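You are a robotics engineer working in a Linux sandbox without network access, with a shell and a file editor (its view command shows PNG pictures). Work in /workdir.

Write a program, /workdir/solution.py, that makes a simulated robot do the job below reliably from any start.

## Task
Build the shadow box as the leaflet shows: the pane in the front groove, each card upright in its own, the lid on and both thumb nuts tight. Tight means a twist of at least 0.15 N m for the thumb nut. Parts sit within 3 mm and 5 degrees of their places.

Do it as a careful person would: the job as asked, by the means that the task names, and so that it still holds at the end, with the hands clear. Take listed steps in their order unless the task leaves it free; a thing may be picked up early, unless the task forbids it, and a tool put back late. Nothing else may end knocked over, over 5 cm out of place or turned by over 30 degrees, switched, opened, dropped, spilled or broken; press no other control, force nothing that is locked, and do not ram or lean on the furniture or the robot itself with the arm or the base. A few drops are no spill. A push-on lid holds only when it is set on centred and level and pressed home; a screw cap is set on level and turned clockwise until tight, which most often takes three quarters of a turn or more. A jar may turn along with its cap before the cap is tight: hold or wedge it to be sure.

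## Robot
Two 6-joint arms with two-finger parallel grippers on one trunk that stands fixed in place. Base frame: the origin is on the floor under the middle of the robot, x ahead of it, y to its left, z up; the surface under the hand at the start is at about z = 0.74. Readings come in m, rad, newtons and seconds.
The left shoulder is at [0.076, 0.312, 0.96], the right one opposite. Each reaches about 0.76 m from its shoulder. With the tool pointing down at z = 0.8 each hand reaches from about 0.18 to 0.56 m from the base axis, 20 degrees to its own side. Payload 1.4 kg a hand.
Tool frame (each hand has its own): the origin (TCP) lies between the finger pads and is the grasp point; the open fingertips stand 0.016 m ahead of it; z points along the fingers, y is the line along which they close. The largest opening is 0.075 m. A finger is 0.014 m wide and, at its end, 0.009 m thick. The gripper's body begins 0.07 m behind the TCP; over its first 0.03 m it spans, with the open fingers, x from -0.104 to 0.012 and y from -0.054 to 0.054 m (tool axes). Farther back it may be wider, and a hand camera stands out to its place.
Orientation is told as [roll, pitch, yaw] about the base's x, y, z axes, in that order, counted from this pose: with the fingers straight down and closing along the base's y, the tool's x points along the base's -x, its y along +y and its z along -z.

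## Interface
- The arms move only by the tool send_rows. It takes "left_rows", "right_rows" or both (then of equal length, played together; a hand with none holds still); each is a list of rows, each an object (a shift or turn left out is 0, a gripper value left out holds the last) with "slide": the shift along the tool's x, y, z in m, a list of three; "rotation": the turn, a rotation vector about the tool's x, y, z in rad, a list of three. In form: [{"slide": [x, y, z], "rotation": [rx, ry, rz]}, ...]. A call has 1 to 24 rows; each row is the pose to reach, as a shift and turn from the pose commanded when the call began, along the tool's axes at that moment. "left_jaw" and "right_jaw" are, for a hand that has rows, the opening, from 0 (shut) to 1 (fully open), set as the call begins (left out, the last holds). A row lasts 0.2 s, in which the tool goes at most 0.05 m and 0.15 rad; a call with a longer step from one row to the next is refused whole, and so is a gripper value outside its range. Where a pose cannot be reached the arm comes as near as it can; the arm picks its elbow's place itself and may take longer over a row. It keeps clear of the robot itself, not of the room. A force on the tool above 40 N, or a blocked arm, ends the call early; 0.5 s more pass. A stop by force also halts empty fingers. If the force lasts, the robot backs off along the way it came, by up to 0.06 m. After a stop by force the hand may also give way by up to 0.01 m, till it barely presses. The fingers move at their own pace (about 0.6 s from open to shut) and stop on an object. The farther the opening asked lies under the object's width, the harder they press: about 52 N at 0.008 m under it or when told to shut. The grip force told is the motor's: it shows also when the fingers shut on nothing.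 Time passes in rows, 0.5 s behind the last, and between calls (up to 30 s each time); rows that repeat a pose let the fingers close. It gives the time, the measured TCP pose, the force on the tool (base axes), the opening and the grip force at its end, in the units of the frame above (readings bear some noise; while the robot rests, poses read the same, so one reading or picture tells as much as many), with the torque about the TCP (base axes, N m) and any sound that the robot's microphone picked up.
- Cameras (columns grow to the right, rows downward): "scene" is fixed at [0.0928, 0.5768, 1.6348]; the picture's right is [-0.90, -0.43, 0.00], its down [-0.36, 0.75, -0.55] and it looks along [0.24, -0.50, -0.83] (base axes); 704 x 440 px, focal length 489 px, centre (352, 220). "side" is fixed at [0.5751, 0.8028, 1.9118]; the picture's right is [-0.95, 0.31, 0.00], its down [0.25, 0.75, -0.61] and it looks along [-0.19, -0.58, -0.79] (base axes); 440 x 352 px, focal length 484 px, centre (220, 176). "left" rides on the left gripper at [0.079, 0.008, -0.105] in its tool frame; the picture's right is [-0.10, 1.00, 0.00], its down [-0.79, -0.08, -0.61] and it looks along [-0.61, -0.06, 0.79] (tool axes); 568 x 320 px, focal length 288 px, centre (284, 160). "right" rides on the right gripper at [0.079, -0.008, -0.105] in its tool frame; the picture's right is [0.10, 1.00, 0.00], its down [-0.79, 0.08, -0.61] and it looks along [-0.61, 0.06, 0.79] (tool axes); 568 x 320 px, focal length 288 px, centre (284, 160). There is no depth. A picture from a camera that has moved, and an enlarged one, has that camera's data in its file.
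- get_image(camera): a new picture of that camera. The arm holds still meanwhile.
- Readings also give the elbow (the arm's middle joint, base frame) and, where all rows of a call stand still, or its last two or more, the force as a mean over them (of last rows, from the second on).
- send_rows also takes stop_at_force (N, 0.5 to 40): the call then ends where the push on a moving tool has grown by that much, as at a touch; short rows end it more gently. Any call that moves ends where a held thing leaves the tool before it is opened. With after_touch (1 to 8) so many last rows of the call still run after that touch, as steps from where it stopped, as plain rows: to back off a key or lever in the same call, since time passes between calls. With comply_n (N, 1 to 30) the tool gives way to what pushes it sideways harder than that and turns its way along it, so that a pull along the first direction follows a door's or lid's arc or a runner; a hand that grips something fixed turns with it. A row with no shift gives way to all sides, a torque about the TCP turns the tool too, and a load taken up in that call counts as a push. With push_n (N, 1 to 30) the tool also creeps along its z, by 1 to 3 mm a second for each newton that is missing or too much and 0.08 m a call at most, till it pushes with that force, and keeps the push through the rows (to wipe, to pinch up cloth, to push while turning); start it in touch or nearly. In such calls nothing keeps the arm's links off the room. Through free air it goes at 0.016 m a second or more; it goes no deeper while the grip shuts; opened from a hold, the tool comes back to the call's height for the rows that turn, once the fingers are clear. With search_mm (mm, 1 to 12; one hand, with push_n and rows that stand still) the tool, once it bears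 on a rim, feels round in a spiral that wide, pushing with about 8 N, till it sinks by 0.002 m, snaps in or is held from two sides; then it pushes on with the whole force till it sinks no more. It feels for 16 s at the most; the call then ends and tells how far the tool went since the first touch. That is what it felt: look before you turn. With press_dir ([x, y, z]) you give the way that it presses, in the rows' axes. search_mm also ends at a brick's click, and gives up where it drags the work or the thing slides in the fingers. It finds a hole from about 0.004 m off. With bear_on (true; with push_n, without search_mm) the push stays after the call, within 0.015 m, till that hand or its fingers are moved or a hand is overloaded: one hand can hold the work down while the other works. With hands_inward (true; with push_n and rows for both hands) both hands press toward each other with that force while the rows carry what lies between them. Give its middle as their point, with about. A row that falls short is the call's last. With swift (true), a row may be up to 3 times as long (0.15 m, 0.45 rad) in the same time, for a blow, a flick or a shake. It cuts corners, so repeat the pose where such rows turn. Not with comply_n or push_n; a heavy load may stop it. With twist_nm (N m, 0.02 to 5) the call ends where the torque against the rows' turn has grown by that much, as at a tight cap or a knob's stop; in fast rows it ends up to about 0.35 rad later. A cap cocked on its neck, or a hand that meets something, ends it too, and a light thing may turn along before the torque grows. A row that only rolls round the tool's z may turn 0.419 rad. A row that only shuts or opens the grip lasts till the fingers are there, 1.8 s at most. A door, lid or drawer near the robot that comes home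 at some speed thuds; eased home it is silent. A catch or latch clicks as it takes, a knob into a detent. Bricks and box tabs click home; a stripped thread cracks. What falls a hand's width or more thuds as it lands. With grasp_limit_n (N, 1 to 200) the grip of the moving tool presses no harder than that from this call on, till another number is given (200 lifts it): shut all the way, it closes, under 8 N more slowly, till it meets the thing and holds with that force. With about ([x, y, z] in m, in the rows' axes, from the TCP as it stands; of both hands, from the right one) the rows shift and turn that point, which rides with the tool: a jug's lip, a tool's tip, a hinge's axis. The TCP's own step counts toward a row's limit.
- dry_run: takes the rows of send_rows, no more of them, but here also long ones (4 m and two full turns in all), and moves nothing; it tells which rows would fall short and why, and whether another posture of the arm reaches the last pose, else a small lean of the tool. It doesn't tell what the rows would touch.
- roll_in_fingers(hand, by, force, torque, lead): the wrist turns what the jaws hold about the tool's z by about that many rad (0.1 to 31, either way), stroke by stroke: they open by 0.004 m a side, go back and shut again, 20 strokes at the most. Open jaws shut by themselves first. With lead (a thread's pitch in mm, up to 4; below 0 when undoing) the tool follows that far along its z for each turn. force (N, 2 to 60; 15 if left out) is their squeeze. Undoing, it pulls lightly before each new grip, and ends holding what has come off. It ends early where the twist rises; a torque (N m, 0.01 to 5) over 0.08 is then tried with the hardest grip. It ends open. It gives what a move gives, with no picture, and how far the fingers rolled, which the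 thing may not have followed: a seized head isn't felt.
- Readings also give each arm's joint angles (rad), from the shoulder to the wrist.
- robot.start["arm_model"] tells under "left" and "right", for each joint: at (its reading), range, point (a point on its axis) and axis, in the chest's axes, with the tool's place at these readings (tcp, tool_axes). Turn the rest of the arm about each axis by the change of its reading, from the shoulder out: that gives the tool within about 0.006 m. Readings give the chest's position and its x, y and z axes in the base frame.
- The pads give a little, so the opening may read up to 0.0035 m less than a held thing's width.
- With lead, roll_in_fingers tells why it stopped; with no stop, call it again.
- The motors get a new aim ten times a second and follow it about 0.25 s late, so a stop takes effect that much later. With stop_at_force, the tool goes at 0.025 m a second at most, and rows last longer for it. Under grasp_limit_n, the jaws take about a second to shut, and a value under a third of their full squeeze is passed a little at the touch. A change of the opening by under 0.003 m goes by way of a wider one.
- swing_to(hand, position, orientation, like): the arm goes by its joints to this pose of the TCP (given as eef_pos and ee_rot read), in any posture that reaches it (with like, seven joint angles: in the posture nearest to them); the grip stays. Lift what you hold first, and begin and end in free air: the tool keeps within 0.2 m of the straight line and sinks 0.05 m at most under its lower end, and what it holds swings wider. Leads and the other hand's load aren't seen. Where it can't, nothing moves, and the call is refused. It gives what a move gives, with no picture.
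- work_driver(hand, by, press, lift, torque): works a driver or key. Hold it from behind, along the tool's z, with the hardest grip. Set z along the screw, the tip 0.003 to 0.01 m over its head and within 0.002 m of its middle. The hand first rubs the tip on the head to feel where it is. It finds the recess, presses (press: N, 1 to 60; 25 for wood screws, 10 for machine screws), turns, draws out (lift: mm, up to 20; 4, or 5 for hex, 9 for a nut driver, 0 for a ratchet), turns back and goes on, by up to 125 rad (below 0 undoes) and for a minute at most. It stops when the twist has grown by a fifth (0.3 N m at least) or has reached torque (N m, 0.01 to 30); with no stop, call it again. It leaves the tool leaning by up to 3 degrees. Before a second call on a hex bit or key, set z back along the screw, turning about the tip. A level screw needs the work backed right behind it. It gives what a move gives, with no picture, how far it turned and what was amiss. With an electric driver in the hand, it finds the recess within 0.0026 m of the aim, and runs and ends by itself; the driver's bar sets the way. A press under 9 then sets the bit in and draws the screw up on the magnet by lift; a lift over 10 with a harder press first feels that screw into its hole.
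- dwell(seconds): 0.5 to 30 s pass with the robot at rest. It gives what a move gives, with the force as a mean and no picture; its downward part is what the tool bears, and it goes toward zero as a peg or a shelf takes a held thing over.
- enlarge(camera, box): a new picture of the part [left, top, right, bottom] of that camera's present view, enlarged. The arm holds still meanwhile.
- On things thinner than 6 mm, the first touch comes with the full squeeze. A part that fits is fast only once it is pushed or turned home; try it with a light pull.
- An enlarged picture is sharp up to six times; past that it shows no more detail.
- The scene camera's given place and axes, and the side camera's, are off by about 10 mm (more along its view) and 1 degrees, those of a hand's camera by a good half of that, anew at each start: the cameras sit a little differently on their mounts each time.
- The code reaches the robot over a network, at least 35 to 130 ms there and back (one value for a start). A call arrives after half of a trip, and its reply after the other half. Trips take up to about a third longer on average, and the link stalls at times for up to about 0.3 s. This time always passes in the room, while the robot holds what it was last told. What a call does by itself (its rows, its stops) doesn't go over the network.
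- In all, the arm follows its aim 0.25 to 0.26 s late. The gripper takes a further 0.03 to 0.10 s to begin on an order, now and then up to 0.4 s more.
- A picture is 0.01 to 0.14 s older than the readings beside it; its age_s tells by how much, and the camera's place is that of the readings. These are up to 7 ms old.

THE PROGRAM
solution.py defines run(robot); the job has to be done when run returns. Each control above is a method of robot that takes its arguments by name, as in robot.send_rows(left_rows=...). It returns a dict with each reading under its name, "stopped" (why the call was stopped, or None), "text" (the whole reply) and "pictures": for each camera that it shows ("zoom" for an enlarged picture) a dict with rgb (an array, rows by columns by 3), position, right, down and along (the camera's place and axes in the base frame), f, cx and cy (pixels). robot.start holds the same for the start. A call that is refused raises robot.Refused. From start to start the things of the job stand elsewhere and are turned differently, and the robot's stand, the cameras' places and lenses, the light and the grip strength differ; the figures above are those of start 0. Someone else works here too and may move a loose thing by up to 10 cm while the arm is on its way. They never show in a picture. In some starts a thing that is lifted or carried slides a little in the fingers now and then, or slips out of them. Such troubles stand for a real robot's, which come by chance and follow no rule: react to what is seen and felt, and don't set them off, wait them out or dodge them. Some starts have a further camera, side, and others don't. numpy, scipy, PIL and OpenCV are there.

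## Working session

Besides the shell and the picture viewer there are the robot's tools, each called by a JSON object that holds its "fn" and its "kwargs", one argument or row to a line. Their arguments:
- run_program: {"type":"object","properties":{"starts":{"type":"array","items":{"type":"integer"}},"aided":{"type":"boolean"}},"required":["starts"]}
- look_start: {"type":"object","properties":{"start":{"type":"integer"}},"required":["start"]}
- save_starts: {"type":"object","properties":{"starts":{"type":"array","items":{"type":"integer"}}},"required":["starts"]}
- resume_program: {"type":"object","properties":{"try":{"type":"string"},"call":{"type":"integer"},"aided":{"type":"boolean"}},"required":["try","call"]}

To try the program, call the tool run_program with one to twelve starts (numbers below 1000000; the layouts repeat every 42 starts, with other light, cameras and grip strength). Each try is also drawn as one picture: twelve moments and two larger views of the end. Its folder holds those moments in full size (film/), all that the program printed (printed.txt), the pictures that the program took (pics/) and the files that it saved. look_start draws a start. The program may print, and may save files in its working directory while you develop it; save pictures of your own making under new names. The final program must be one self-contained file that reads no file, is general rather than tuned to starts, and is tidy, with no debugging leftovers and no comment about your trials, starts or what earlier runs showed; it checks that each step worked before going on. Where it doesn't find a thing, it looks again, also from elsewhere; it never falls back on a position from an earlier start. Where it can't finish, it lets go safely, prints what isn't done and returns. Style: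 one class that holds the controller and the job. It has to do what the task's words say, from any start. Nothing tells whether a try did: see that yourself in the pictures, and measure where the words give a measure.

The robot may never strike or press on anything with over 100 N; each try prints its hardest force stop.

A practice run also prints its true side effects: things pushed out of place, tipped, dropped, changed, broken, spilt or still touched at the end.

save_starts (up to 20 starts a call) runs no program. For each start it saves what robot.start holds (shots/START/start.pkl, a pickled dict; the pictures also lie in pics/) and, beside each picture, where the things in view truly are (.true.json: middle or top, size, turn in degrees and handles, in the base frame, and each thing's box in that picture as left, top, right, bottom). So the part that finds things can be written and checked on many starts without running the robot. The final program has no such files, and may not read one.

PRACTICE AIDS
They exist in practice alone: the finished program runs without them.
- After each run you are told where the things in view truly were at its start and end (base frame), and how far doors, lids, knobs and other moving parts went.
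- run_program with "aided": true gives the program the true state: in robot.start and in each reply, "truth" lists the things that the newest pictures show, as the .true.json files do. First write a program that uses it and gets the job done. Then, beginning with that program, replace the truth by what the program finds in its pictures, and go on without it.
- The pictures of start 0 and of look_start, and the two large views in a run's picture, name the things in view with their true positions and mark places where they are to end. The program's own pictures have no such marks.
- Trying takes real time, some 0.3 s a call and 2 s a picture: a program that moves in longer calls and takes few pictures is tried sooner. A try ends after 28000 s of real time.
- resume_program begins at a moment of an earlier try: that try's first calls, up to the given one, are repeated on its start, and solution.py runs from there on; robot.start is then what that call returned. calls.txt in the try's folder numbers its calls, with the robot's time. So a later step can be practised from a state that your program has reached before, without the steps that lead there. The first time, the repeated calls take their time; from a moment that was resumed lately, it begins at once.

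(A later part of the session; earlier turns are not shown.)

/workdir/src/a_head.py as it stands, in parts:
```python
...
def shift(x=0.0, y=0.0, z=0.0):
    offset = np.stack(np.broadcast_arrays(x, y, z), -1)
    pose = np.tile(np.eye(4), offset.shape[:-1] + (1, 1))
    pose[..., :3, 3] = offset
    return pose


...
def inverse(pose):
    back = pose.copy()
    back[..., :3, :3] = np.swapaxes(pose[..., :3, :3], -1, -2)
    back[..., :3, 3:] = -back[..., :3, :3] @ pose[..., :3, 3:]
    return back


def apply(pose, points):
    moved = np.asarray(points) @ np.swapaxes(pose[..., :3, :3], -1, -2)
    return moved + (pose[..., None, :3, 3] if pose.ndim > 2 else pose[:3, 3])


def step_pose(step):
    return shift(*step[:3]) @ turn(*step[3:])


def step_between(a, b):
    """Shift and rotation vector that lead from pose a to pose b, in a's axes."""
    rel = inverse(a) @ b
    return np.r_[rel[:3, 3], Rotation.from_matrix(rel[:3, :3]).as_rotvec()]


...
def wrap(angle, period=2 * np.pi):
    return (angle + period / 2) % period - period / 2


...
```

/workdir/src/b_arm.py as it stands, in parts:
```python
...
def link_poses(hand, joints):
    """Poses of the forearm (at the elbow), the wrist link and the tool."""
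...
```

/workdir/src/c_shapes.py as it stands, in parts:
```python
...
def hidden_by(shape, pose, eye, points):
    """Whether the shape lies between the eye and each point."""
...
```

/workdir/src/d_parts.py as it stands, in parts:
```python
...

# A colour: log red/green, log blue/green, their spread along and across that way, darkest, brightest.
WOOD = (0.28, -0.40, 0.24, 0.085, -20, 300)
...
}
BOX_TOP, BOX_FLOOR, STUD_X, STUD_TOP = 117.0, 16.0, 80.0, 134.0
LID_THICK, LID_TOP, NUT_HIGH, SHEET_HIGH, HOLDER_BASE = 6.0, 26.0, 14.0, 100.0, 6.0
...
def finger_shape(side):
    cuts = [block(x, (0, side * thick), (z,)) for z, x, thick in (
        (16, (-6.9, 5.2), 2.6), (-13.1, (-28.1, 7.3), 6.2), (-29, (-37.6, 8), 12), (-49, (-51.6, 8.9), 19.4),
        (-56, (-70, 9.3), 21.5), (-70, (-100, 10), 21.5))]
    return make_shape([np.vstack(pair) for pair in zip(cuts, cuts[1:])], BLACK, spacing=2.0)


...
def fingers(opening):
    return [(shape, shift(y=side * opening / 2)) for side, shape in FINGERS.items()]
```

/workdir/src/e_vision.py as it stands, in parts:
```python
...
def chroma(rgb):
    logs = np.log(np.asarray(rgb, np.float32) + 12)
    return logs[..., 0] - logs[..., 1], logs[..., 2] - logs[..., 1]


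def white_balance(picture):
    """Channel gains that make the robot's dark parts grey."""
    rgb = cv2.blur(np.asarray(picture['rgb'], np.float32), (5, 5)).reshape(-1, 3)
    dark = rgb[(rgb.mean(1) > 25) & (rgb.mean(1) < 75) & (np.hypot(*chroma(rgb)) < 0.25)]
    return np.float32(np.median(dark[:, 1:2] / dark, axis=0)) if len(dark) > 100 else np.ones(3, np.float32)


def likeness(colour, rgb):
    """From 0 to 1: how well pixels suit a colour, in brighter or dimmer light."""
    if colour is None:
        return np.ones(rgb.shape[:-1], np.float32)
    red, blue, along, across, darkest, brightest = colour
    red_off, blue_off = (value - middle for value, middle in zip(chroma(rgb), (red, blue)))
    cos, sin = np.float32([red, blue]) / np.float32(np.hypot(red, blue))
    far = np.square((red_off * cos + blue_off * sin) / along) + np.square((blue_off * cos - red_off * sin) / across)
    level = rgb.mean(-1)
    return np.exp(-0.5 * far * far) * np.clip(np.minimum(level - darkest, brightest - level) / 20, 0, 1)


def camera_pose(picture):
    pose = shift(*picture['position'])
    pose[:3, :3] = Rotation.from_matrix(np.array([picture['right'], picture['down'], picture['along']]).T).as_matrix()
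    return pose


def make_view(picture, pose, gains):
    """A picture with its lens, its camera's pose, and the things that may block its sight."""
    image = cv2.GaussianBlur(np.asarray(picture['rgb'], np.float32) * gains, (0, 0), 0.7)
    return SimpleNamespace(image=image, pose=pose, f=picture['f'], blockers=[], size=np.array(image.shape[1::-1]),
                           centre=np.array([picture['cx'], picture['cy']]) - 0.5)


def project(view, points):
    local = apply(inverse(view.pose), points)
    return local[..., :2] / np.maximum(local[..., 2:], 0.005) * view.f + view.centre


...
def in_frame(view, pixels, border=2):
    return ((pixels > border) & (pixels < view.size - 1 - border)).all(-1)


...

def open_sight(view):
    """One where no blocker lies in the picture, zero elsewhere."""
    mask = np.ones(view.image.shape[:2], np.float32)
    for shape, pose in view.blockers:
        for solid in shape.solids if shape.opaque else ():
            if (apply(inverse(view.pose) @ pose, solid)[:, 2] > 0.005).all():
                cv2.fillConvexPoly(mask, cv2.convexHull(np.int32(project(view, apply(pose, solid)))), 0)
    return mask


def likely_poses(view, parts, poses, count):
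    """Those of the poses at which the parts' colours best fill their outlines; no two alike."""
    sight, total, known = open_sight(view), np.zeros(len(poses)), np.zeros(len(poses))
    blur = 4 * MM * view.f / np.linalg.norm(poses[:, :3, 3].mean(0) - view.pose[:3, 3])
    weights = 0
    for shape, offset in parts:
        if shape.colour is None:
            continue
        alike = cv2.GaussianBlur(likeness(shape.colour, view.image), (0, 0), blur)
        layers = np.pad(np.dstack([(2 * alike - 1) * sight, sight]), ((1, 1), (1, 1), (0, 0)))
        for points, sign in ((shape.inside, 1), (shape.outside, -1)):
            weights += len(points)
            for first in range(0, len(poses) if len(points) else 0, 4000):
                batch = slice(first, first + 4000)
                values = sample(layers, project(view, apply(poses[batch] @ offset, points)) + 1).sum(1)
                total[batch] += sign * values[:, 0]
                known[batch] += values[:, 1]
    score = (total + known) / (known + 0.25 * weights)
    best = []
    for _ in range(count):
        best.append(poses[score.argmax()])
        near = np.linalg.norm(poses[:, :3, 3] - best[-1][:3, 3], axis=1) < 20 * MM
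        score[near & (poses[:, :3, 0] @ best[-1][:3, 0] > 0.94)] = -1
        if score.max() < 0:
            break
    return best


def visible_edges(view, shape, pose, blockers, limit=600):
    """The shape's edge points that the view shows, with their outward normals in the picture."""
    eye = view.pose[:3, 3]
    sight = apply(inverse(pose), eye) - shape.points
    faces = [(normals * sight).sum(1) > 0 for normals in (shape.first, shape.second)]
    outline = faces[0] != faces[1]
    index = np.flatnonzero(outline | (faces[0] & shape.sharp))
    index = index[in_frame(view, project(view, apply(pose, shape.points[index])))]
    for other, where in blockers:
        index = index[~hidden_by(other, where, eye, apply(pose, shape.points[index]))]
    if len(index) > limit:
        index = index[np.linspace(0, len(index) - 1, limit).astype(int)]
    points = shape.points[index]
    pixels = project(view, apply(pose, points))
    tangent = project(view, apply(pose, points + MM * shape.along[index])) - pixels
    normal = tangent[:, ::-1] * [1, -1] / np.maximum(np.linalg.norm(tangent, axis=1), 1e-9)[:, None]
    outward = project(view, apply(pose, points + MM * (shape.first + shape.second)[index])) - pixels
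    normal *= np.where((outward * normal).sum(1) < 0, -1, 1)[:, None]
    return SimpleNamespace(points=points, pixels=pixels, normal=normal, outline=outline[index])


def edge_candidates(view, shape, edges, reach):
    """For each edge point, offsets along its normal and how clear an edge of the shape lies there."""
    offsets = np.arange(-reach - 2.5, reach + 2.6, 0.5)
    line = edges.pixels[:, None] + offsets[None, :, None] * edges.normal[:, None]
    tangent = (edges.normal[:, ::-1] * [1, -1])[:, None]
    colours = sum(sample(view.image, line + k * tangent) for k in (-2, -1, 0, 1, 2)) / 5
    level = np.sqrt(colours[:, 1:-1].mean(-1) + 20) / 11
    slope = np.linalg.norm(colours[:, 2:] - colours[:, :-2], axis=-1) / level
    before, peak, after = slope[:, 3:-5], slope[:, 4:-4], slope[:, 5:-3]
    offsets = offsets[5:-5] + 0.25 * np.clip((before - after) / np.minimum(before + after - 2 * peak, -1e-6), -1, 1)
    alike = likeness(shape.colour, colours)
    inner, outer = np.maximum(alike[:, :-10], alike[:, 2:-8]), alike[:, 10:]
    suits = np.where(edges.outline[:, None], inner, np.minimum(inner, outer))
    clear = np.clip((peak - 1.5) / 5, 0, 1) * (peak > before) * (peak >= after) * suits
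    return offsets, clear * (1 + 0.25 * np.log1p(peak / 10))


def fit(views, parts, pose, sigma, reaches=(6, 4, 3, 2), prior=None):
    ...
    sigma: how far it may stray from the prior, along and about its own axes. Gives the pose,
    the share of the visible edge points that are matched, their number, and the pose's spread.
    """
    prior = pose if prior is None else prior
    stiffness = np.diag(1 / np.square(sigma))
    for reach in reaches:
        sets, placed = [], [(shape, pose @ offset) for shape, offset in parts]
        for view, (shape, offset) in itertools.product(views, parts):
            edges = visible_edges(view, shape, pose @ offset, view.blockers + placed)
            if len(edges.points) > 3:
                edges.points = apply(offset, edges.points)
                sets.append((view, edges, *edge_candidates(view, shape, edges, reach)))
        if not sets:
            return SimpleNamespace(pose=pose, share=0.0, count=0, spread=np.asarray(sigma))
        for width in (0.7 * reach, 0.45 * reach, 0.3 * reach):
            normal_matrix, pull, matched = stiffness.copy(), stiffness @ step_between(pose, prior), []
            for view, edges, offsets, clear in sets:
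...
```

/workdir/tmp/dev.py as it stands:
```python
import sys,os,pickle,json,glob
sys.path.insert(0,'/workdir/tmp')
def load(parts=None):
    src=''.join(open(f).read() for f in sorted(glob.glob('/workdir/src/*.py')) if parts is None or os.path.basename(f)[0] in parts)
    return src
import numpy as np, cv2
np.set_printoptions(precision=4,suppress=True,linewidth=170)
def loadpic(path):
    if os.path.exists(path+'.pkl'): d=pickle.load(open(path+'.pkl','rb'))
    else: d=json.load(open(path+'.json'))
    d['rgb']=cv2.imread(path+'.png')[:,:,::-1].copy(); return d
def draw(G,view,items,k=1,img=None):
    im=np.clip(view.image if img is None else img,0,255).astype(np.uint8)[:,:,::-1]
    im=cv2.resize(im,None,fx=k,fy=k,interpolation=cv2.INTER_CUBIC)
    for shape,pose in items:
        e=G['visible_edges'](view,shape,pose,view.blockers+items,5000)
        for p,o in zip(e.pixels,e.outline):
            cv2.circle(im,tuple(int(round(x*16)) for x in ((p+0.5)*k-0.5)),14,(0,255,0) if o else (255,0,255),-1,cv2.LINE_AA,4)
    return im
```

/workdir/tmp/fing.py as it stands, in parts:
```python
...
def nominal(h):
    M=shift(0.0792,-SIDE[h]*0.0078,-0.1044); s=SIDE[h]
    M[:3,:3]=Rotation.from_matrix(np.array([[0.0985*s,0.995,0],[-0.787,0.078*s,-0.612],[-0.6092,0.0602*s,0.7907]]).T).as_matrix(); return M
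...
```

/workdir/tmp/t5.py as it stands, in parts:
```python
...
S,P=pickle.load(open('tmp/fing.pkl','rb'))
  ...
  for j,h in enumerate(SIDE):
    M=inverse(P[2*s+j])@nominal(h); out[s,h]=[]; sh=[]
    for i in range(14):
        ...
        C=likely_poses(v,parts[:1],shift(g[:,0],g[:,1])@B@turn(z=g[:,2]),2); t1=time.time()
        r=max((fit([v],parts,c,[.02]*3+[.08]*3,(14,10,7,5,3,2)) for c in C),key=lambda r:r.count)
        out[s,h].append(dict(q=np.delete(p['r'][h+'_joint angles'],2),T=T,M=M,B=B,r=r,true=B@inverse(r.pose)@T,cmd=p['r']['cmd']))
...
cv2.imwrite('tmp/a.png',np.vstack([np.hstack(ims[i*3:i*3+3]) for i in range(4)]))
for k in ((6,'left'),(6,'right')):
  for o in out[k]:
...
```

View /workdir/tmp/a.png

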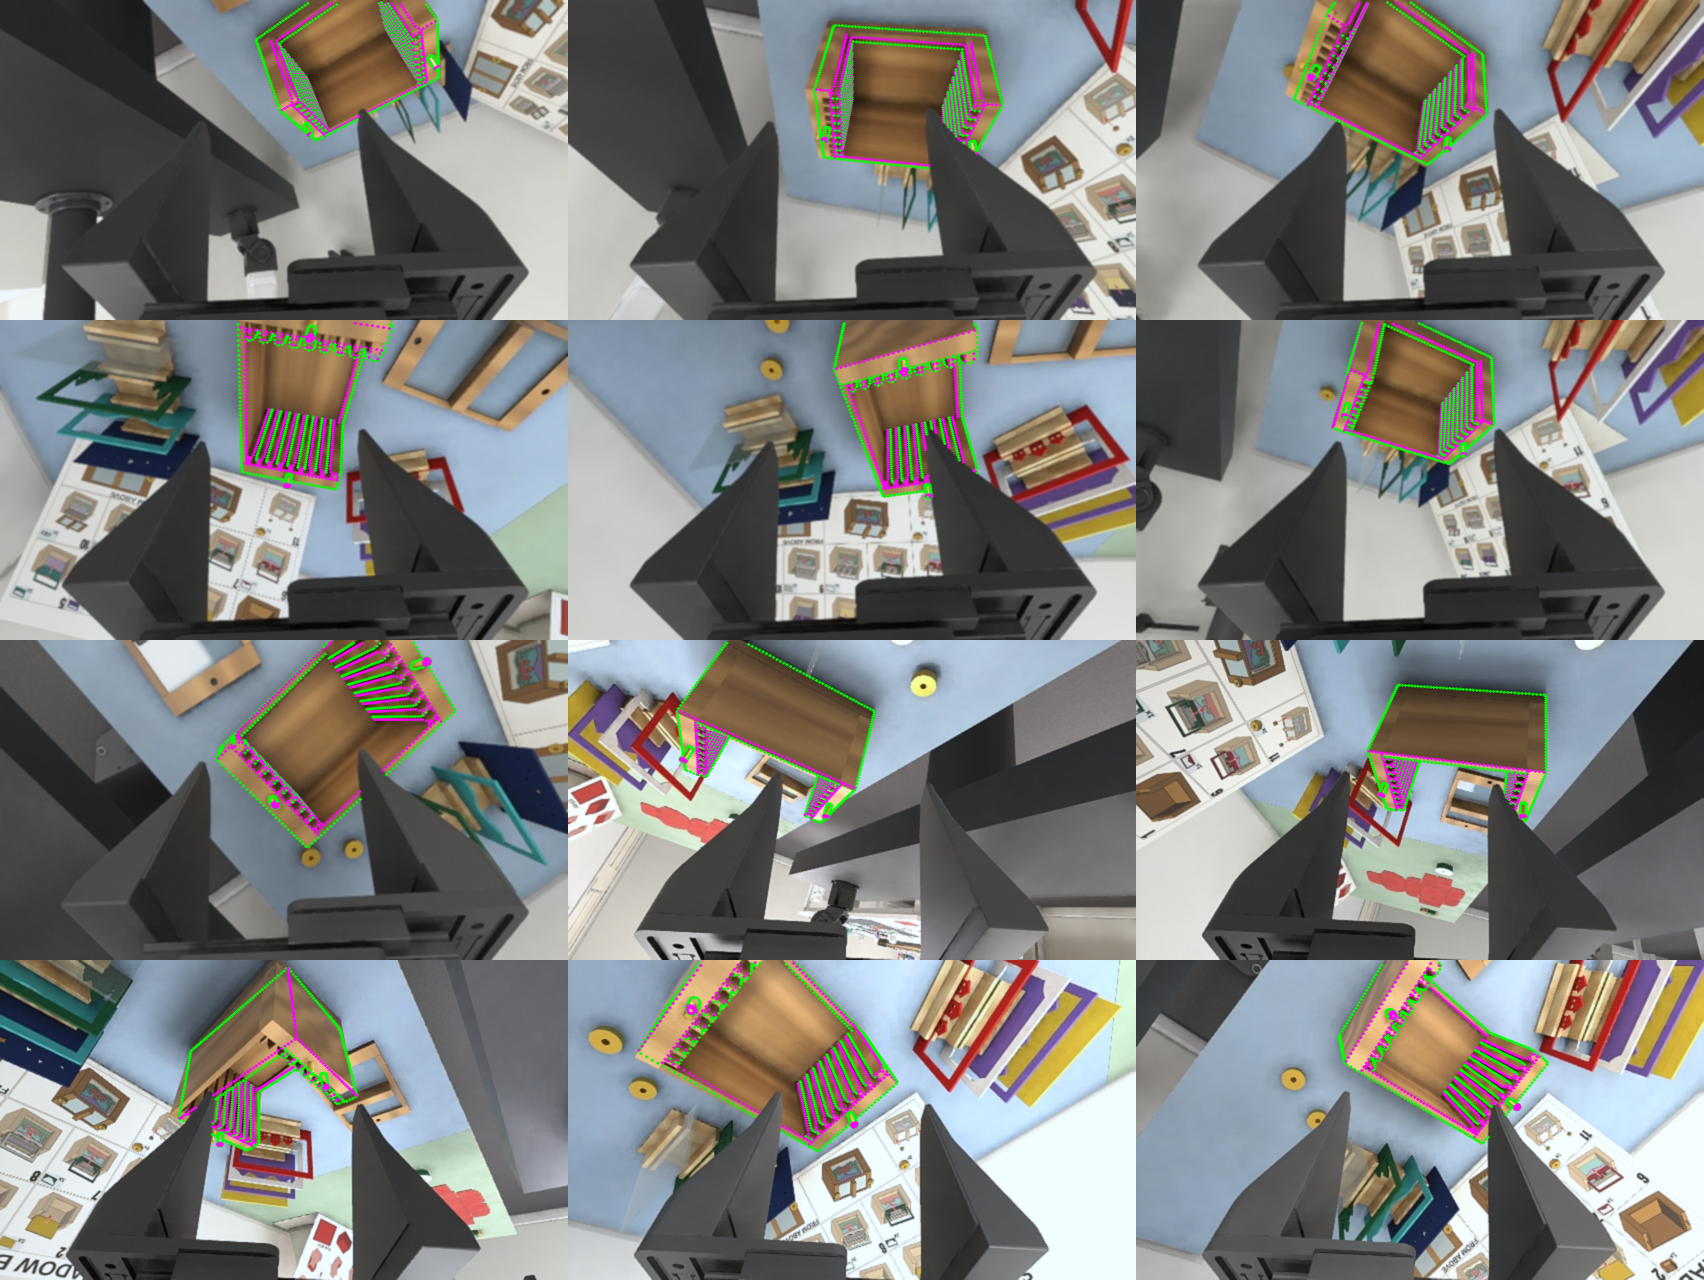

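```bash
cd /workdir && python - <<'E'
s=open('/workdir/src/e_vision.py').read()
a=s.index('def open_sight'); b=s.index('def likely_poses')
s=s[:a]+'''def covered(view, things):
    """One where the opaque ones of these (shape, pose) lie in the picture, zero elsewhere."""
    mask = np.zeros(view.image.shape[:2], np.float32)
    for shape, pose in things:
        for solid in shape.solids if shape.opaque else ():
            if (apply(inverse(view.pose) @ pose, solid)[:, 2] > 0.005).all():
                cv2.fillConvexPoly(mask, cv2.convexHull(np.int32(project(view, apply(pose, solid)).round())), 1)
    return mask


'''+s[b:]
s=s.replace("open_sight(view), np.zeros","1 - covered(view, view.blockers), np.zeros")
s=s.replace('''def visible_edges(view, shape, pose, blockers, limit=600):
    """The shape's edge points that the view shows, with their outward normals in the picture."""''','''def visible_edges(view, shape, pose, blockers, rough=False, limit=600):
    """The shape's edge points that the view shows (rough: on its silhouette), with their outward normals."""''')
a=s.index("    for other, where in blockers:\n        index"); b=s.index('def edge_candidates')
s=s[:a]+'''    points = shape.points[index]
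    pixels = project(view, apply(pose, points))
    tangent = project(view, apply(pose, points + MM * shape.along[index])) - pixels
    normal = tangent[:, ::-1] * [1, -1] / np.maximum(np.linalg.norm(tangent, axis=1), 1e-9)[:, None]
    outward = project(view, apply(pose, points + MM * (shape.first + shape.second)[index])) - pixels
    normal *= np.where((outward * normal).sum(1) < 0, -1, 1)[:, None]
    column, row = np.clip(pixels + 2.5 * normal, 0, view.size - 1).round().astype(int).T
    border = outline[index] & (covered(view, [(shape, pose)])[row, column] == 0)
    keep = np.flatnonzero(border | (not rough))
    for other, where in blockers:
        keep = keep[~hidden_by(other, where, eye, apply(pose, points[keep]))]
    if len(keep) > limit:
        keep = keep[np.linspace(0, len(keep) - 1, limit).astype(int)]
    return SimpleNamespace(points=points[keep], pixels=pixels[keep], normal=normal[keep], border=border[keep],
                           outline=outline[index][keep], length=np.linalg.norm(tangent[keep], axis=1))


'''+s[b:]
s=s.replace('''    suits = np.where(edges.outline[:, None], inner, np.minimum(inner, outer))
''','''    suits = np.where(edges.outline[:, None], inner, np.minimum(inner, outer))
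    if shape.colour is not None:
        suits = np.where(edges.border[:, None], inner * (1 - 0.75 * np.minimum(outer, alike[:, 8:-2])), suits)
''')
s=s.replace("view.blockers + placed)","view.blockers + placed, reach > 3)")
open('/workdir/src/e_vision.py','w').write(s)
s=open('/workdir/tmp/dev.py').read()
s=s.replace("view.blockers+items,5000)","view.blockers+items,False,5000)").replace("zip(e.pixels,e.outline)","zip(e.pixels,e.border)")
open('/workdir/tmp/dev.py','w').write(s)
s=open('/workdir/tmp/t5.py').read()
s=s.replace("(14,10,7,5,3,2)","(20,12,7,4,3,2)")
open('/workdir/tmp/t5.py','w').write(s)
E
time python tmp/t5.py
```

```text
2 left [0.85, 0.82, 0.77, 0.77, 0.82, 0.85, 0.81, 0.81, 0.81, 0.67, 0.82, 0.76, 0.72, 0.73] 0.05 0.32
2 right [0.79, 0.8, 0.83, 0.79, 0.84, 0.68, 0.81, 0.68, 0.33, 0.56, 0.69, 0.74, 0.7, 0.37] 0.05 0.38
6 left [0.55, 0.54, 0.71, 0.71, 0.7, 0.77, 0.79, 0.71, 0.78, 0.44, 0.68, 0.74, 0.7, 0.68] 0.04 0.33
6 right [0.59, 0.33, 0.73, 0.69, 0.45, 0.47, 0.7, 0.63, 0.8, 0.82, 0.77, 0.83, 0.76, 0.68] 0.05 0.41
9 left [0.66, 0.65, 0.59, 0.64, 0.63, 0.66, 0.78, 0.69, 0.75, 0.75, 0.62, 0.54, 0.51, 0.49] 0.04 0.33
9 right [0.75, 0.79, 0.72, 0.76, 0.41, 0.77, 0.65, 0.62, 0.77, 0.81, 0.72, 0.8, 0.77, 0.77] 0.05 0.39
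19 left [0.76, 0.46, 0.82, 0.82, 0.76, 0.79, 0.79, 0.84, 0.78, 0.81, 0.79, 0.84, 0.85, 0.87] 0.03 0.23
19 right [0.44, 0.54, 0.81, 0.79, 0.73, 0.51, 0.54, 0.77, 0.75, 0.72, 0.72, 0.8, 0.69, 0.76] 0.05 0.42
(6, 'left') [ 0.39 -0.17  1.96  1.1   1.14 -1.53] [-5.7  4.5  2. ] [-1.4  1.4  3.7] 0.55
(6, 'left') [ 0.25  0.2   1.6   1.31  1.05 -1.03] [-3.2  2.1  3.8] [-0.8  1.4  3.5] 0.54
(6, 'left') [ 0.58  0.3   1.48  1.28  1.27 -0.82] [-5.5  2.5  1.1] [-0.9  1.2  4. ] 0.71
(6, 'left') [ 0.76  0.33  1.45  1.15  1.67 -0.45] [-6.2  1.4 -1.2] [-2.2  1.2  3.8] 0.71
(6, 'left') [ 0.6   0.44  1.21  1.34  1.42 -0.21] [-4.9 -0.2  1.2] [-1.4  1.2  3.8] 0.7
(6, 'left') [0.9  0.03 1.88 0.9  1.81 0.66] [-7.7 -0.3 -0.7] [-2.7  1.2  3.3] 0.77
(6, 'left') [0.84 0.5  1.14 1.32 1.62 1.11] [-5.4 -1.6  0.3] [-2.   0.9  3.9] 0.79
(6, 'left') [0.48 0.05 1.66 1.24 1.21 1.39] [-0.2  1.2  5.1] [-1.4  1.7  3.7] 0.71
(6, 'left') [1.01 0.6  0.97 1.4  1.69 0.85] [-7.6 -1.3 -1.3] [-1.9  1.4  4. ] 0.78
(6, 'left') [ 0.77 -0.05  1.95  0.87  1.58 -0.03] [-30.2  -7.2  -2.4] [-1.1 -2.   6.7] 0.44
(6, 'left') [ 0.5  -0.1   1.79  1.11  1.31 -0.42] [-5.4  1.9  3.2] [-1.8  1.7  3.5] 0.68
(6, 'left') [ 0.56  0.66  0.99  1.41  1.33 -0.48] [-3.7  2.5  0.8] [-1.1  1.3  4.3] 0.74
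(6, 'left') [ 1.14  0.62  1.17  1.42  2.02 -0.97] [-8.   4.7 -6.7] [-2.6  0.1  4.2] 0.7
(6, 'left') [ 0.33  0.55  1.23  1.21  1.15 -1.05] [-4.   4.7  1.6] [-1.3  1.4  4. ] 0.68
(6, 'right') [ 0.13  0.04  1.94  1.15  1.09 -1.9 ] [1.4 4.8 6.4] [-3.3 -1.3  2.6] 0.59
(6, 'right') [ 0.87  0.26  1.67  1.04  1.72 -1.47] [-1.4  0.5 23.9] [-5.  -0.   2.9] 0.33
(6, 'right') [ 0.33  0.07  1.77  0.99  1.3  -1.14] [ 1.  -0.7  0.6] [-1.9 -1.4  2.1] 0.73
(6, 'right') [ 0.44  0.32  1.45  1.18  1.31 -0.75] [ 1.5 -1.3 -0.7] [-1.4 -1.7  2. ] 0.69
(6, 'right') [ 0.71 -0.02  1.83  1.09  1.5  -0.05] [  1.2 -23.7  -5. ] [ 1.2 -3.   5.7] 0.45
(6, 'right') [0.61 0.55 1.2  1.44 1.43 0.75] [ 7.6 10.8 15.7] [-3.9  4.3  0.7] 0.47
(6, 'right') [0.69 0.38 1.44 1.04 1.52 1.43] [-0.1  0.9 -1.6] [-2.1 -1.1  1.4] 0.7
(6, 'right') [0.48 0.11 1.78 1.13 1.29 1.58] [0.7 5.6 5.7] [-2.9  0.6  1.3] 0.63
(6, 'right') [0.45 0.06 1.8  1.06 1.26 1.4 ] [-3.6  1.6 -3.3] [-2.2 -2.2  2. ] 0.8
(6, 'right') [1.03 0.14 1.52 1.35 1.85 0.46] [-0.5  1.   0.1] [-1.6 -1.9  2.2] 0.82
(6, 'right') [ 0.49  0.07  1.8   1.06  1.27 -0.73] [ 1.2 -1.  -0.9] [-1.5 -1.8  2.2] 0.77
(6, 'right') [ 1.08  0.58  1.3   1.4   1.94 -0.96] [2.8 6.5 0.9] [-1.3 -0.8  2.5] 0.83
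(6, 'right') [ 0.96  0.37  1.51  1.26  1.82 -1.31] [1.8 4.1 0.9] [-1.6 -1.   2.4] 0.76
(6, 'right') [ 0.39  0.3   1.6   1.09  1.13 -1.61] [ 1.9 -0.1 -1. ] [-1.5 -1.5  2.2] 0.68
real	0m53.597s
user	0m51.615s
sys	0m1.960s
```

```bash
cd /workdir && cat > tmp/t6.py <<'E'
from dev import *
exec(load('ab'))
from scipy.optimize import least_squares
out=pickle.load(open('tmp/kin.pkl','rb'))
def torques(h,q):
    def U(q):
        e,w,t=link_poses(h,q); return 1.0*e[2,3]+0.9*w[2,3]+0.9*apply(t,[-0.044,0,-0.11])[2]
    return np.array([(U(q+1e-4*np.eye(6)[i])-U(q))/1e-4 for i in range(6)])*9.8
for mode in ('off','off+mount','off+mount+sag'):
  print(mode)
  for s in (2,6,9,19):
    obs={h:[o for o in out[s,h] if o['r'].share>0.58] for h in SIDE}
    def res(x,show=False):
        R=[]; B=step_pose([x[0],x[1],0,0,0,x[2]])
        for j,h in enumerate(SIDE):
            y=x[3+18*j:][:18]; r=[]
            for o in obs[h]:
                q=o['q']+y[:6]-(y[12:18]*o.setdefault('tq',torques(h,o['q'])) if 'sag' in mode else 0)
                T=link_poses(h,q)[2]@(step_pose(y[6:12]) if 'mount' in mode else np.eye(4))
                e=step_between(T,o['B']@B@inverse(o['B'])@o['true']); r.append(np.r_[e[:3]*1e3,e[3:]/DEG*4])
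            r=np.array(r); R+=[r.ravel(),y[:6]/0.04,y[6:9]/0.003,y[9:12]/0.01,y[12:]/0.01]
            if show: print(s,h,len(r),'dq',np.round(y[:6]/DEG,1),'m',np.round(y[6:9]*1e3,1),np.round(y[9:12]/DEG,1),'k',np.round(y[13:17]/DEG,2),'med',np.round(np.median(abs(r),0)/[1,1,1,4,4,4]*1.5,2))
        return np.concatenate(R+[x[:2]/0.0004,x[2:3]/0.005])
    x=least_squares(res,np.zeros(39),loss='soft_l1',x_scale=0.01).x; res(x,True)
E
python tmp/t6.py
```

```text
off
2 left 14 dq [-0.6  0.3  0.2  1.3 -0.4 -0.6] m [ 0. -0.  0.] [ 0.  0. -0.] k [ 0.  0.  0. -0.] med [0.78 0.68 1.38 0.14 0.14 0.1 ]
2 right 11 dq [-0.4 -0.1  0.1  0.3  0.2  2.3] m [0. 0. 0.] [0. 0. 0.] k [0. 0. 0. 0.] med [1.07 0.83 1.5  0.11 0.39 0.14]
6 left 11 dq [-0.6 -0.2  0.3 -0.6 -1.4  3.8] m [ 0.  0. -0.] [-0.  0.  0.] k [ 0.  0.  0. -0.] med [1.24 1.08 1.05 0.21 0.12 0.19]
6 right 11 dq [ 0.2  0.5 -0.6  0.1  1.8 -2.5] m [0. 0. 0.] [0. 0. 0.] k [0. 0. 0. 0.] med [2.01 1.17 0.99 0.17 0.42 0.2 ]
9 left 11 dq [-0.1 -1.   1.4 -1.3 -1.3  0.9] m [ 0.  0. -0.] [-0. -0.  0.] k [-0.  0. -0. -0.] med [1.15 1.33 1.68 0.44 0.15 0.13]
9 right 13 dq [-0.8  0.   0.   0.5 -0.7 -1.2] m [0. 0. 0.] [0. 0. 0.] k [0. 0. 0. 0.] med [1.11 0.5  1.26 0.2  0.29 0.27]
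19 left 13 dq [-1.3  0.8 -0.4  3.3  1.7 -1.4] m [-0.  0. -0.] [0. 0. 0.] k [-0.  0.  0. -0.] med [1.35 0.73 1.09 0.23 0.38 0.16]
19 right 10 dq [ 1.   0.2 -0.1 -0.6  0.5  0.4] m [0. 0. 0.] [0. 0. 0.] k [0. 0. 0. 0.] med [1.85 0.41 1.1  0.28 0.17 0.11]
off+mount
2 left 14 dq [-0.5  0.3  0.3  1.1 -0.4 -0.6] m [ 0.7  0.3 -1.1] [0.  0.1 0. ] k [-0. -0.  0. -0.] med [1.02 0.46 1.27 0.12 0.13 0.11]
2 right 11 dq [-0.3 -0.1  0.2  0.1  0.1  2.4] m [ 1.1 -0.3 -0.7] [-0.1  0.3  0.1] k [0. 0. 0. 0.] med [1.16 0.98 1.82 0.23 0.29 0.13]
6 left 11 dq [-0.4 -0.3  1.7 -1.9 -1.4  4. ] m [ 1.7  0.4 -5.8] [-0.1  0.  -0.1] k [ 0. -0. -0. -0.] med [0.62 0.59 1.61 0.31 0.08 0.17]
6 right 11 dq [ 0.6  0.6 -0.5 -0.   1.9 -2.1] m [ 1.3  0.1 -1.1] [ 0.1 -0.3 -0.1] k [0. 0. 0. 0.] med [1.56 0.62 1.42 0.25 0.23 0.24]
9 left 11 dq [-0.1 -1.   2.  -2.1 -1.1  1. ] m [ 0.9 -0.4 -3.2] [ 0.2  0.2 -0. ] k [ 0. -0. -0.  0.] med [1.55 0.84 1.43 0.25 0.13 0.09]
9 right 13 dq [-0.7  0.  -0.   0.6 -0.7 -1.1] m [ 0.7 -0.3  0.4] [-0.1  0.1 -0.1] k [0. 0. 0. 0.] med [1.28 0.37 1.29 0.22 0.23 0.26]
19 left 13 dq [-1.2  0.7 -0.1  2.9  1.7 -1.4] m [ 0.5  0.1 -1.2] [0.  0.3 0.1] k [-0.  0.  0. -0.] med [0.74 0.49 1.14 0.08 0.11 0.1 ]
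19 right 10 dq [ 1.2  0.2  0.6 -1.5  0.6  0.6] m [ 1.3 -0.4 -3.1] [-0.2  0.2  0.1] k [0. 0. 0. 0.] med [0.69 0.19 1.64 0.12 0.15 0.13]
off+mount+sag
2 left 14 dq [-0.5  0.1 -0.5  1.2 -0.4 -0.6] m [ 0.6  0.3 -0.7] [0. 0. 0.] k [0.02 0.16 0.18 0.29] med [1.07 0.43 1.25 0.11 0.12 0.11]
2 right 11 dq [-0.3  0.2 -0.  -0.   0.2  2.4] m [ 1.1 -0.2 -1.3] [-0.1  0.2  0.1] k [-0.06  0.06  0.15 -0.46] med [1.09 0.86 1.84 0.19 0.24 0.14]
6 left 11 dq [-0.3 -1.5  2.1 -1.9 -1.4  4.1] m [ 1.7  0.2 -5.4] [-0.1 -0.  -0.1] k [ 0.11 -0.01  0.17  1.  ] med [0.79 0.65 1.09 0.26 0.2  0.15]
6 right 11 dq [ 0.8 -0.4 -0.5 -0.   1.8 -1.9] m [ 1.5  0.2 -0.9] [ 0.1 -0.2 -0.1] k [0.14 0.02 0.27 0.45] med [1.1  0.65 2.13 0.23 0.17 0.25]
9 left 11 dq [-0.2 -2.   1.4 -1.8 -1.4  0.9] m [ 0.9 -0.4 -1.2] [ 0.   0.2 -0. ] k [0.11 0.09 0.31 1.49] med [1.17 0.88 1.22 0.25 0.09 0.12]
9 right 13 dq [-0.6  0.  -0.1  0.5 -0.7 -1.1] m [ 0.7 -0.2  0.4] [-0.1  0.1 -0.1] k [ 0.01  0.01  0.22 -0.09] med [1.25 0.42 1.22 0.24 0.23 0.23]
19 left 13 dq [-1.   1.6 -1.6  3.1  1.7 -1.6] m [ 0.3  0.1 -0.6] [0.  0.4 0.1] k [-0.07  0.18  0.09 -0.01] med [0.94 0.99 0.71 0.14 0.19 0.09]
19 right 10 dq [ 0.9 -0.6  2.5 -1.8  0.6  0.8] m [ 1.5 -0.5 -4.6] [-0.1  0.2  0.1] k [ 0.13 -0.28  0.27  0.05] med [0.54 0.2  0.89 0.17 0.17 0.13]
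```

```bash
cd /workdir && cat > tmp/t7.py <<'E'
from dev import *
exec(load('abcde'))
from fing import nominal,tool
G=globals()
out=pickle.load(open('tmp/kin.pkl','rb')); ims=[]
parts=[(SHAPES['box'],np.eye(4)),(SHAPES['studs'],np.eye(4))]
for (s,h),L in out.items():
  for i,o in enumerate(L):
    if o['r'].share<0.5:
        p=loadpic(f'runs/008_start{s}/{h}{i}'); v=make_view(p,o['T']@o['M'],white_balance(p)); v.blockers=[(a,o['T']@b) for a,b in fingers(0.075)]
        a=draw(G,v,[(a,o['r'].pose@b) for a,b in parts]); l=cv2.cvtColor((likeness(WOOD,v.image)*255).astype(np.uint8),cv2.COLOR_GRAY2BGR)
        ims.append(np.hstack([a[:220,90:480],l[:220,90:480]])); print(s,h,i)
ims+=[ims[0]*0]*2
cv2.imwrite('tmp/a.png',np.vstack([np.hstack(ims[i*2:i*2+2]) for i in range(len(ims)//2)][:5]))
E
python tmp/t7.py
```

```text
2 right 8
2 right 13
6 left 9
6 right 1
6 right 4
6 right 5
9 left 13
9 right 4
19 left 1
19 right 0
```

View /workdir/tmp/a.png

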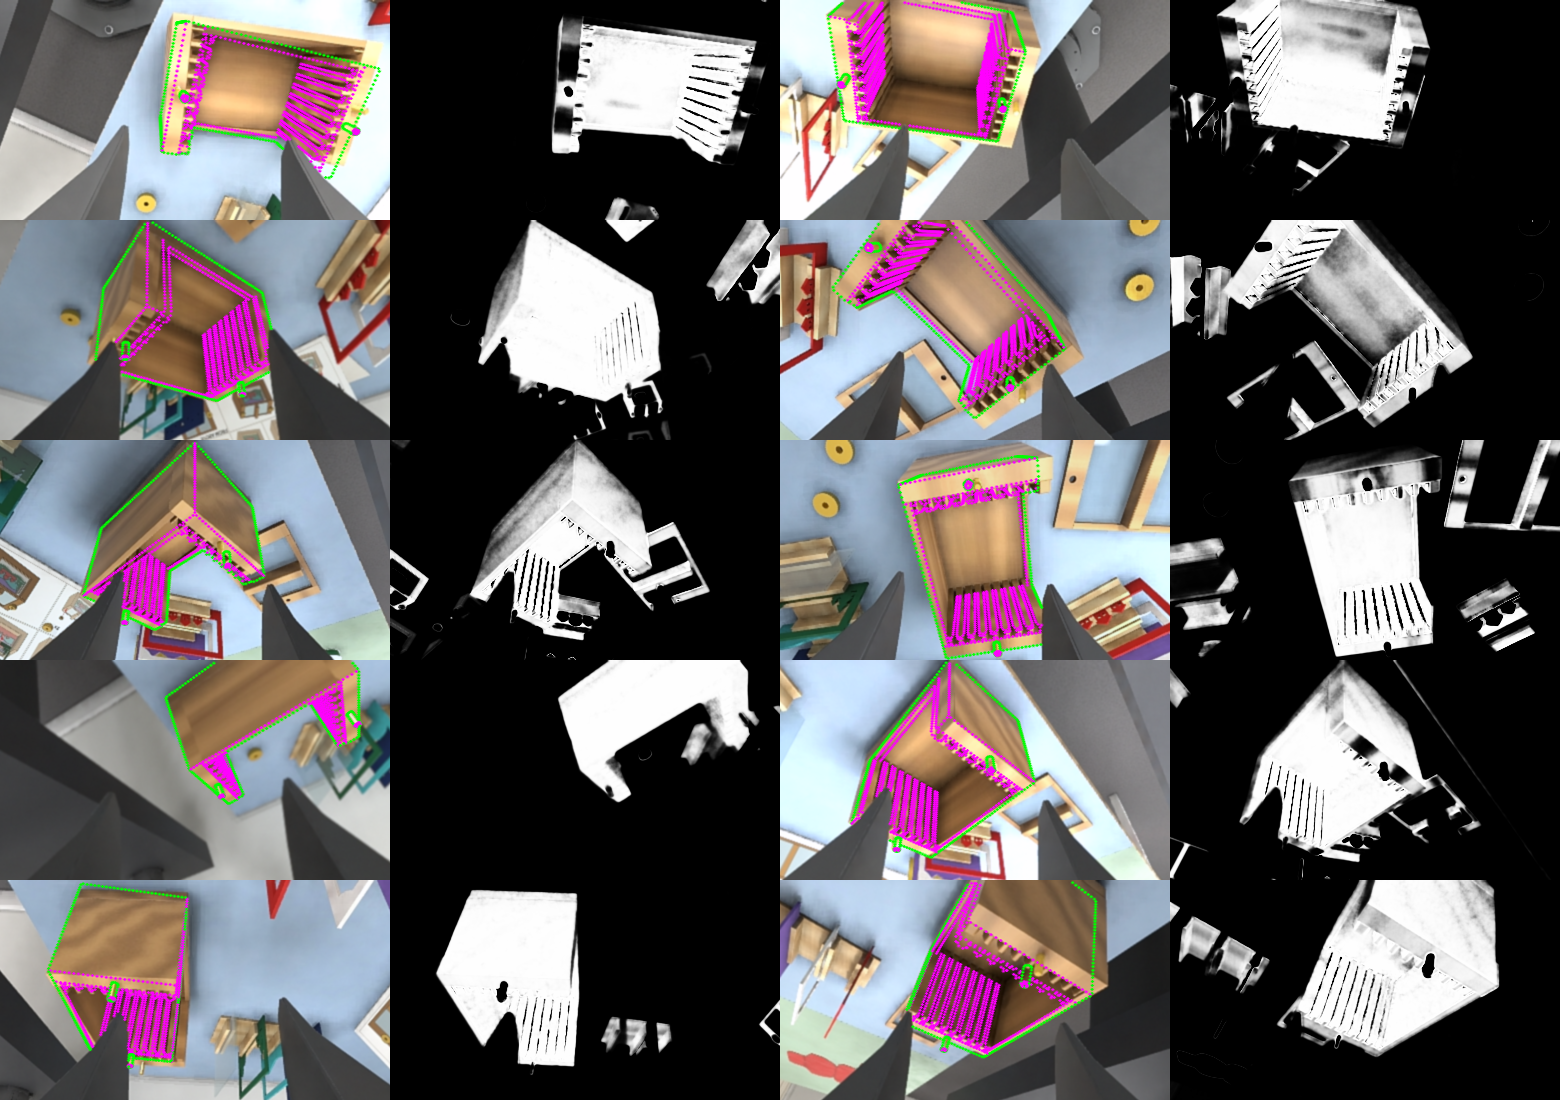

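```bash
cd /workdir && cat > tmp/t8.py <<'E'
from dev import *
exec(load('abcde'))
out=pickle.load(open('tmp/kin.pkl','rb')); A=[];N=[];M=[]
for (s,h),L in out.items():
  for i,o in enumerate(L):
    if o['r'].share>0.55:
        p=loadpic(f'runs/008_start{s}/{h}{i}'); v=make_view(p,o['T']@o['M'],white_balance(p)); 
        m=covered(v,[(SHAPES['box'],o['r'].pose)]); f=covered(v,[(a,o['T']@b) for a,b in fingers(0.075)]+[(PALM,o['T'])])
        k=(cv2.erode(m,np.ones((5,5)))>0)&(cv2.dilate(f,np.ones((9,9)))==0); A.append(v.image[k][::5])
        W=o['r'].pose@inverse(o['B'])
        for nm,LL in (('thumb nut',N),):
            c=np.array(p['truth'][nm]['centre']); px=project(v,apply(W,c+np.array([[.007,0,.007],[-.007,0,.007],[0,.007,.007],[0,-.007,.007]])))
            if in_frame(v,px).all():
                j=px.round().astype(int); 
                if not (cv2.dilate(m+f,np.ones((9,9)))[j[:,1],j[:,0]]).any(): LL.append(v.image[j[:,1],j[:,0]])
        c=np.array(chroma(v.image[:130])); k=(c[0]<-0.03)&(c[1]>0.03)&(c[0]>-.2)&(c[1]<.2); M.append(v.image[:130][k][::20])
for nm,X in (('wood',A),('nut',N),('mat',M)):
    X=np.vstack(X); r,b=chroma(X); lv=X.mean(1); sat=np.hypot(r,b); hue=np.degrees(np.arctan2(b,r)); print(nm)
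    for l in range(10,255,25):
        k=(lv>=l)&(lv<l+25)
        if k.sum()>3: print(l,k.sum(),np.percentile(sat[k],[2,10,50,90,98]).round(2),np.percentile(hue[k],[2,10,50,90,98]).round(0))
E
python tmp/t8.py
```

```text
wood
10 7520 [0.44 0.49 0.61 0.82 0.92] [-61. -59. -54. -48. -35.]
35 34282 [0.33 0.43 0.53 0.66 0.76] [-59. -57. -54. -50. -46.]
60 75281 [0.28 0.36 0.47 0.55 0.59] [-58. -56. -53. -49. -45.]
85 106632 [0.26 0.35 0.44 0.52 0.55] [-58. -56. -54. -49. -43.]
110 71802 [0.24 0.31 0.42 0.48 0.53] [-60. -58. -54. -47. -42.]
135 40085 [0.24 0.3  0.4  0.45 0.52] [-66. -59. -55. -48. -44.]
160 22564 [0.25 0.29 0.37 0.43 0.47] [-68. -59. -55. -49. -46.]
185 11550 [0.27 0.29 0.35 0.41 0.45] [-76. -64. -56. -50. -48.]
210 3982 [0.23 0.25 0.29 0.35 0.38] [-87. -81. -70. -58. -54.]
235 147 [0.16 0.19 0.24 0.26 0.28] [-90. -90. -89. -86. -85.]
nut
60 6 [0.55 0.58 0.68 0.91 0.99] [-73. -72. -71. -65. -62.]
110 31 [0.12 0.19 0.72 0.78 0.8 ] [-78. -77. -75. -73. -72.]
135 44 [0.05 0.09 0.72 0.81 0.82] [-102.  -77.  -76.  -70.  149.]
160 13 [0.32 0.77 0.79 0.81 0.82] [-77. -77. -76. -75.  84.]
185 10 [0.22 0.4  0.61 0.73 0.75] [-90. -88. -84. -54.  95.]
mat
10 35 [0.04 0.05 0.06 0.11 0.13] [121. 123. 133. 141. 147.]
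35 882 [0.04 0.05 0.06 0.11 0.14] [118. 122. 132. 140. 145.]
60 1028 [0.05 0.06 0.12 0.16 0.18] [116. 126. 135. 142. 146.]
85 3339 [0.06 0.09 0.14 0.17 0.18] [119. 128. 135. 141. 147.]
110 9379 [0.07 0.12 0.16 0.18 0.19] [124. 131. 136. 141. 146.]
135 26947 [0.1  0.14 0.16 0.17 0.18] [129. 132. 137. 141. 145.]
160 32165 [0.11 0.14 0.16 0.18 0.19] [128. 132. 136. 140. 144.]
185 24721 [0.12 0.14 0.16 0.18 0.19] [128. 131. 135. 139. 142.]
210 13133 [0.12 0.14 0.16 0.18 0.19] [129. 131. 135. 140. 144.]
235 3382 [0.07 0.1  0.13 0.16 0.17] [134. 137. 149. 159. 163.]
```

```bash
cd /workdir && python - <<'E'
s=open('/workdir/src/e_vision.py').read()
a=s.index('def likeness'); b=s.index('def camera_pose')
s=s[:a]+'''def likeness(colour, rgb):
    """From 0 to 1: how well pixels suit a colour. An overexposed pixel may be further off in hue."""
    if colour is None:
        return np.ones(rgb.shape[:-1], np.float32)
    hue, leeway, palest, deepest, darkest, brightest = colour
    red, blue = chroma(rgb)
    off = abs(wrap(np.degrees(np.arctan2(blue, red)) - hue, 360))
    depth, level, glare = np.hypot(red, blue), rgb.mean(-1), np.clip(rgb.max(-1) - 220, 0, 25)
    room = [(leeway + glare - off) / 6, (depth - palest * (1 - glare / 80)) / 0.05, (deepest - depth) / 0.05,
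            (level - darkest) / 20, (brightest - level) / 20]
    return np.clip(np.min(room, axis=0) + 0.5, 0, 1)


'''+s[b:]
open('/workdir/src/e_vision.py','w').write(s)
s=open('/workdir/src/d_parts.py').read()
a=s.index('# A colour'); b=s.index('BOX_TOP, BOX')
s=s[:a]+'''# A colour: hue and its leeway (degrees), least and most saturation, least and most brightness.
WOOD = (-54, 14, 0.21, 1.1, 0, 300)
PALE_WOOD = (-58, 17, 0.13, 0.65, 35, 300)
BRASS = (-77, 11, 0.45, 1.3, 35, 300)
BLACK = (0, 200, -1, 0.2, -20, 120)
MAT = (136, 16, 0.11, 0.25, 60, 300)

# From the back groove to the front one: colour (none: clear), and whether it is an open frame.
SHEETS = {
    'backing': ((-82, 11, 0.45, 1.4, 25, 300), False),
    'sky': ((119, 15, 0.27, 1.0, -20, 150), False),
    'mountain': ((67, 22, 0.22, 1.0, 10, 300), True),
    'hill': ((179, 15, 0.25, 1.2, 10, 300), True),
    'village': ((-4, 18, 0.4, 2.5, 0, 300), True),
    'fir': ((-154, 16, 0.14, 1.2, -20, 200), True),
    'snow': ((0, 200, -1, 0.09, 100, 300), True),
    'pane': (None, False),
}
'''+s[b:]
s=s.replace('''        (16, (-6.9, 5.2), 2.6), (-13.1, (-28.1, 7.3), 6.2), (-29, (-37.6, 8), 12), (-49, (-51.6, 8.9), 19.4),
        (-56, (-70, 9.3), 21.5), (-70, (-100, 10), 21.5))]''','''        (15, (-5.9, 6.2), 2.6), (-14.1, (-27.1, 8.3), 6.2), (-30, (-36.6, 9), 12), (-50, (-50.6, 9.9), 19.4),
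        (-57, (-69, 10.3), 21.5), (-70, (-100, 11), 21.5))]''')
open('/workdir/src/d_parts.py','w').write(s)
s=open('/workdir/tmp/t5.py').read()
s=s[:s.index('for k in ((6')].replace("M=inverse(P[2*s+j])@nominal(h)","M=shift(0.001,0,-0.001)@inverse(P[2*s+j])@nominal(h)")
open('/workdir/tmp/t5.py','w').write(s)
E
time python tmp/t5.py; sed -i "s/for mode in .*/for mode in ('off+mount',):/" tmp/t6.py; python tmp/t6.py
```

```text
2 left [0.86, 0.83, 0.79, 0.77, 0.84, 0.85, 0.81, 0.84, 0.81, 0.69, 0.83, 0.77, 0.73, 0.75] 0.07 0.42
2 right [0.81, 0.81, 0.83, 0.87, 0.85, 0.79, 0.83, 0.82, 0.79, 0.74, 0.72, 0.8, 0.79, 0.79] 0.07 0.39
6 left [0.54, 0.54, 0.71, 0.71, 0.7, 0.79, 0.79, 0.72, 0.78, 0.75, 0.69, 0.74, 0.71, 0.64] 0.09 0.4
6 right [0.68, 0.77, 0.77, 0.74, 0.81, 0.53, 0.71, 0.76, 0.82, 0.82, 0.79, 0.86, 0.8, 0.73] 0.07 0.42
9 left [0.67, 0.66, 0.62, 0.65, 0.64, 0.67, 0.79, 0.72, 0.78, 0.77, 0.64, 0.58, 0.51, 0.52] 0.06 0.4
9 right [0.77, 0.82, 0.73, 0.79, 0.5, 0.77, 0.75, 0.83, 0.78, 0.82, 0.74, 0.82, 0.78, 0.78] 0.07 0.4
19 left [0.76, 0.75, 0.82, 0.83, 0.77, 0.82, 0.8, 0.84, 0.8, 0.81, 0.78, 0.85, 0.85, 0.88] 0.08 0.49
19 right [0.74, 0.79, 0.82, 0.81, 0.79, 0.79, 0.82, 0.8, 0.76, 0.76, 0.71, 0.81, 0.75, 0.8] 0.06 0.31
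off+mount
2 left 14 dq [-0.5  0.4  0.3  1.2 -0.4 -0.6] m [-0.2  0.3 -0.2] [0.  0.1 0. ] k [ 0. -0.  0.  0.] med [0.9  0.38 1.21 0.12 0.16 0.11]
2 right 14 dq [-0.4  0.   0.4 -0.2  0.   2.3] m [ 0.1  0.1 -0.5] [-0.   0.2  0.1] k [0. 0. 0. 0.] med [0.61 0.56 0.85 0.16 0.18 0.19]
6 left 12 dq [-0.3 -0.3  1.6 -1.8 -1.4  4.1] m [ 0.6  0.4 -4.4] [-0.1  0.  -0.1] k [-0.  0.  0.  0.] med [0.67 0.73 1.89 0.27 0.12 0.15]
6 right 13 dq [ 0.5  0.4 -0.2 -0.2  1.8 -2.2] m [ 0.1  0.1 -0.6] [ 0.1 -0.3 -0.1] k [0. 0. 0. 0.] med [1.65 0.55 1.04 0.16 0.29 0.24]
9 left 11 dq [-0.1 -1.   2.  -2.1 -1.2  1. ] m [ 0.  -0.6 -2.3] [ 0.1  0.2 -0. ] k [-0. -0.  0. -0.] med [1.54 1.02 1.31 0.21 0.15 0.09]
9 right 13 dq [-0.7  0.1  0.1  0.4 -0.7 -1.1] m [-0.2 -0.1  0.9] [-0.1 -0.  -0.1] k [0. 0. 0. 0.] med [1.35 0.36 0.94 0.18 0.12 0.26]
19 left 14 dq [-1.2  0.6 -0.   2.9  1.7 -1.3] m [-0.6  0.1 -0.1] [-0.   0.4  0.1] k [-0.  0. -0.  0.] med [0.7  0.5  0.81 0.09 0.14 0.13]
19 right 14 dq [ 1.2  0.3  0.4 -1.3  0.7  0.6] m [ 0.2 -0.4 -1.9] [-0.2  0.1  0. ] k [0. 0. 0. 0.] med [0.66 0.45 1.57 0.21 0.22 0.13]
real	0m57.211s
user	0m55.275s
sys	0m1.920s
```

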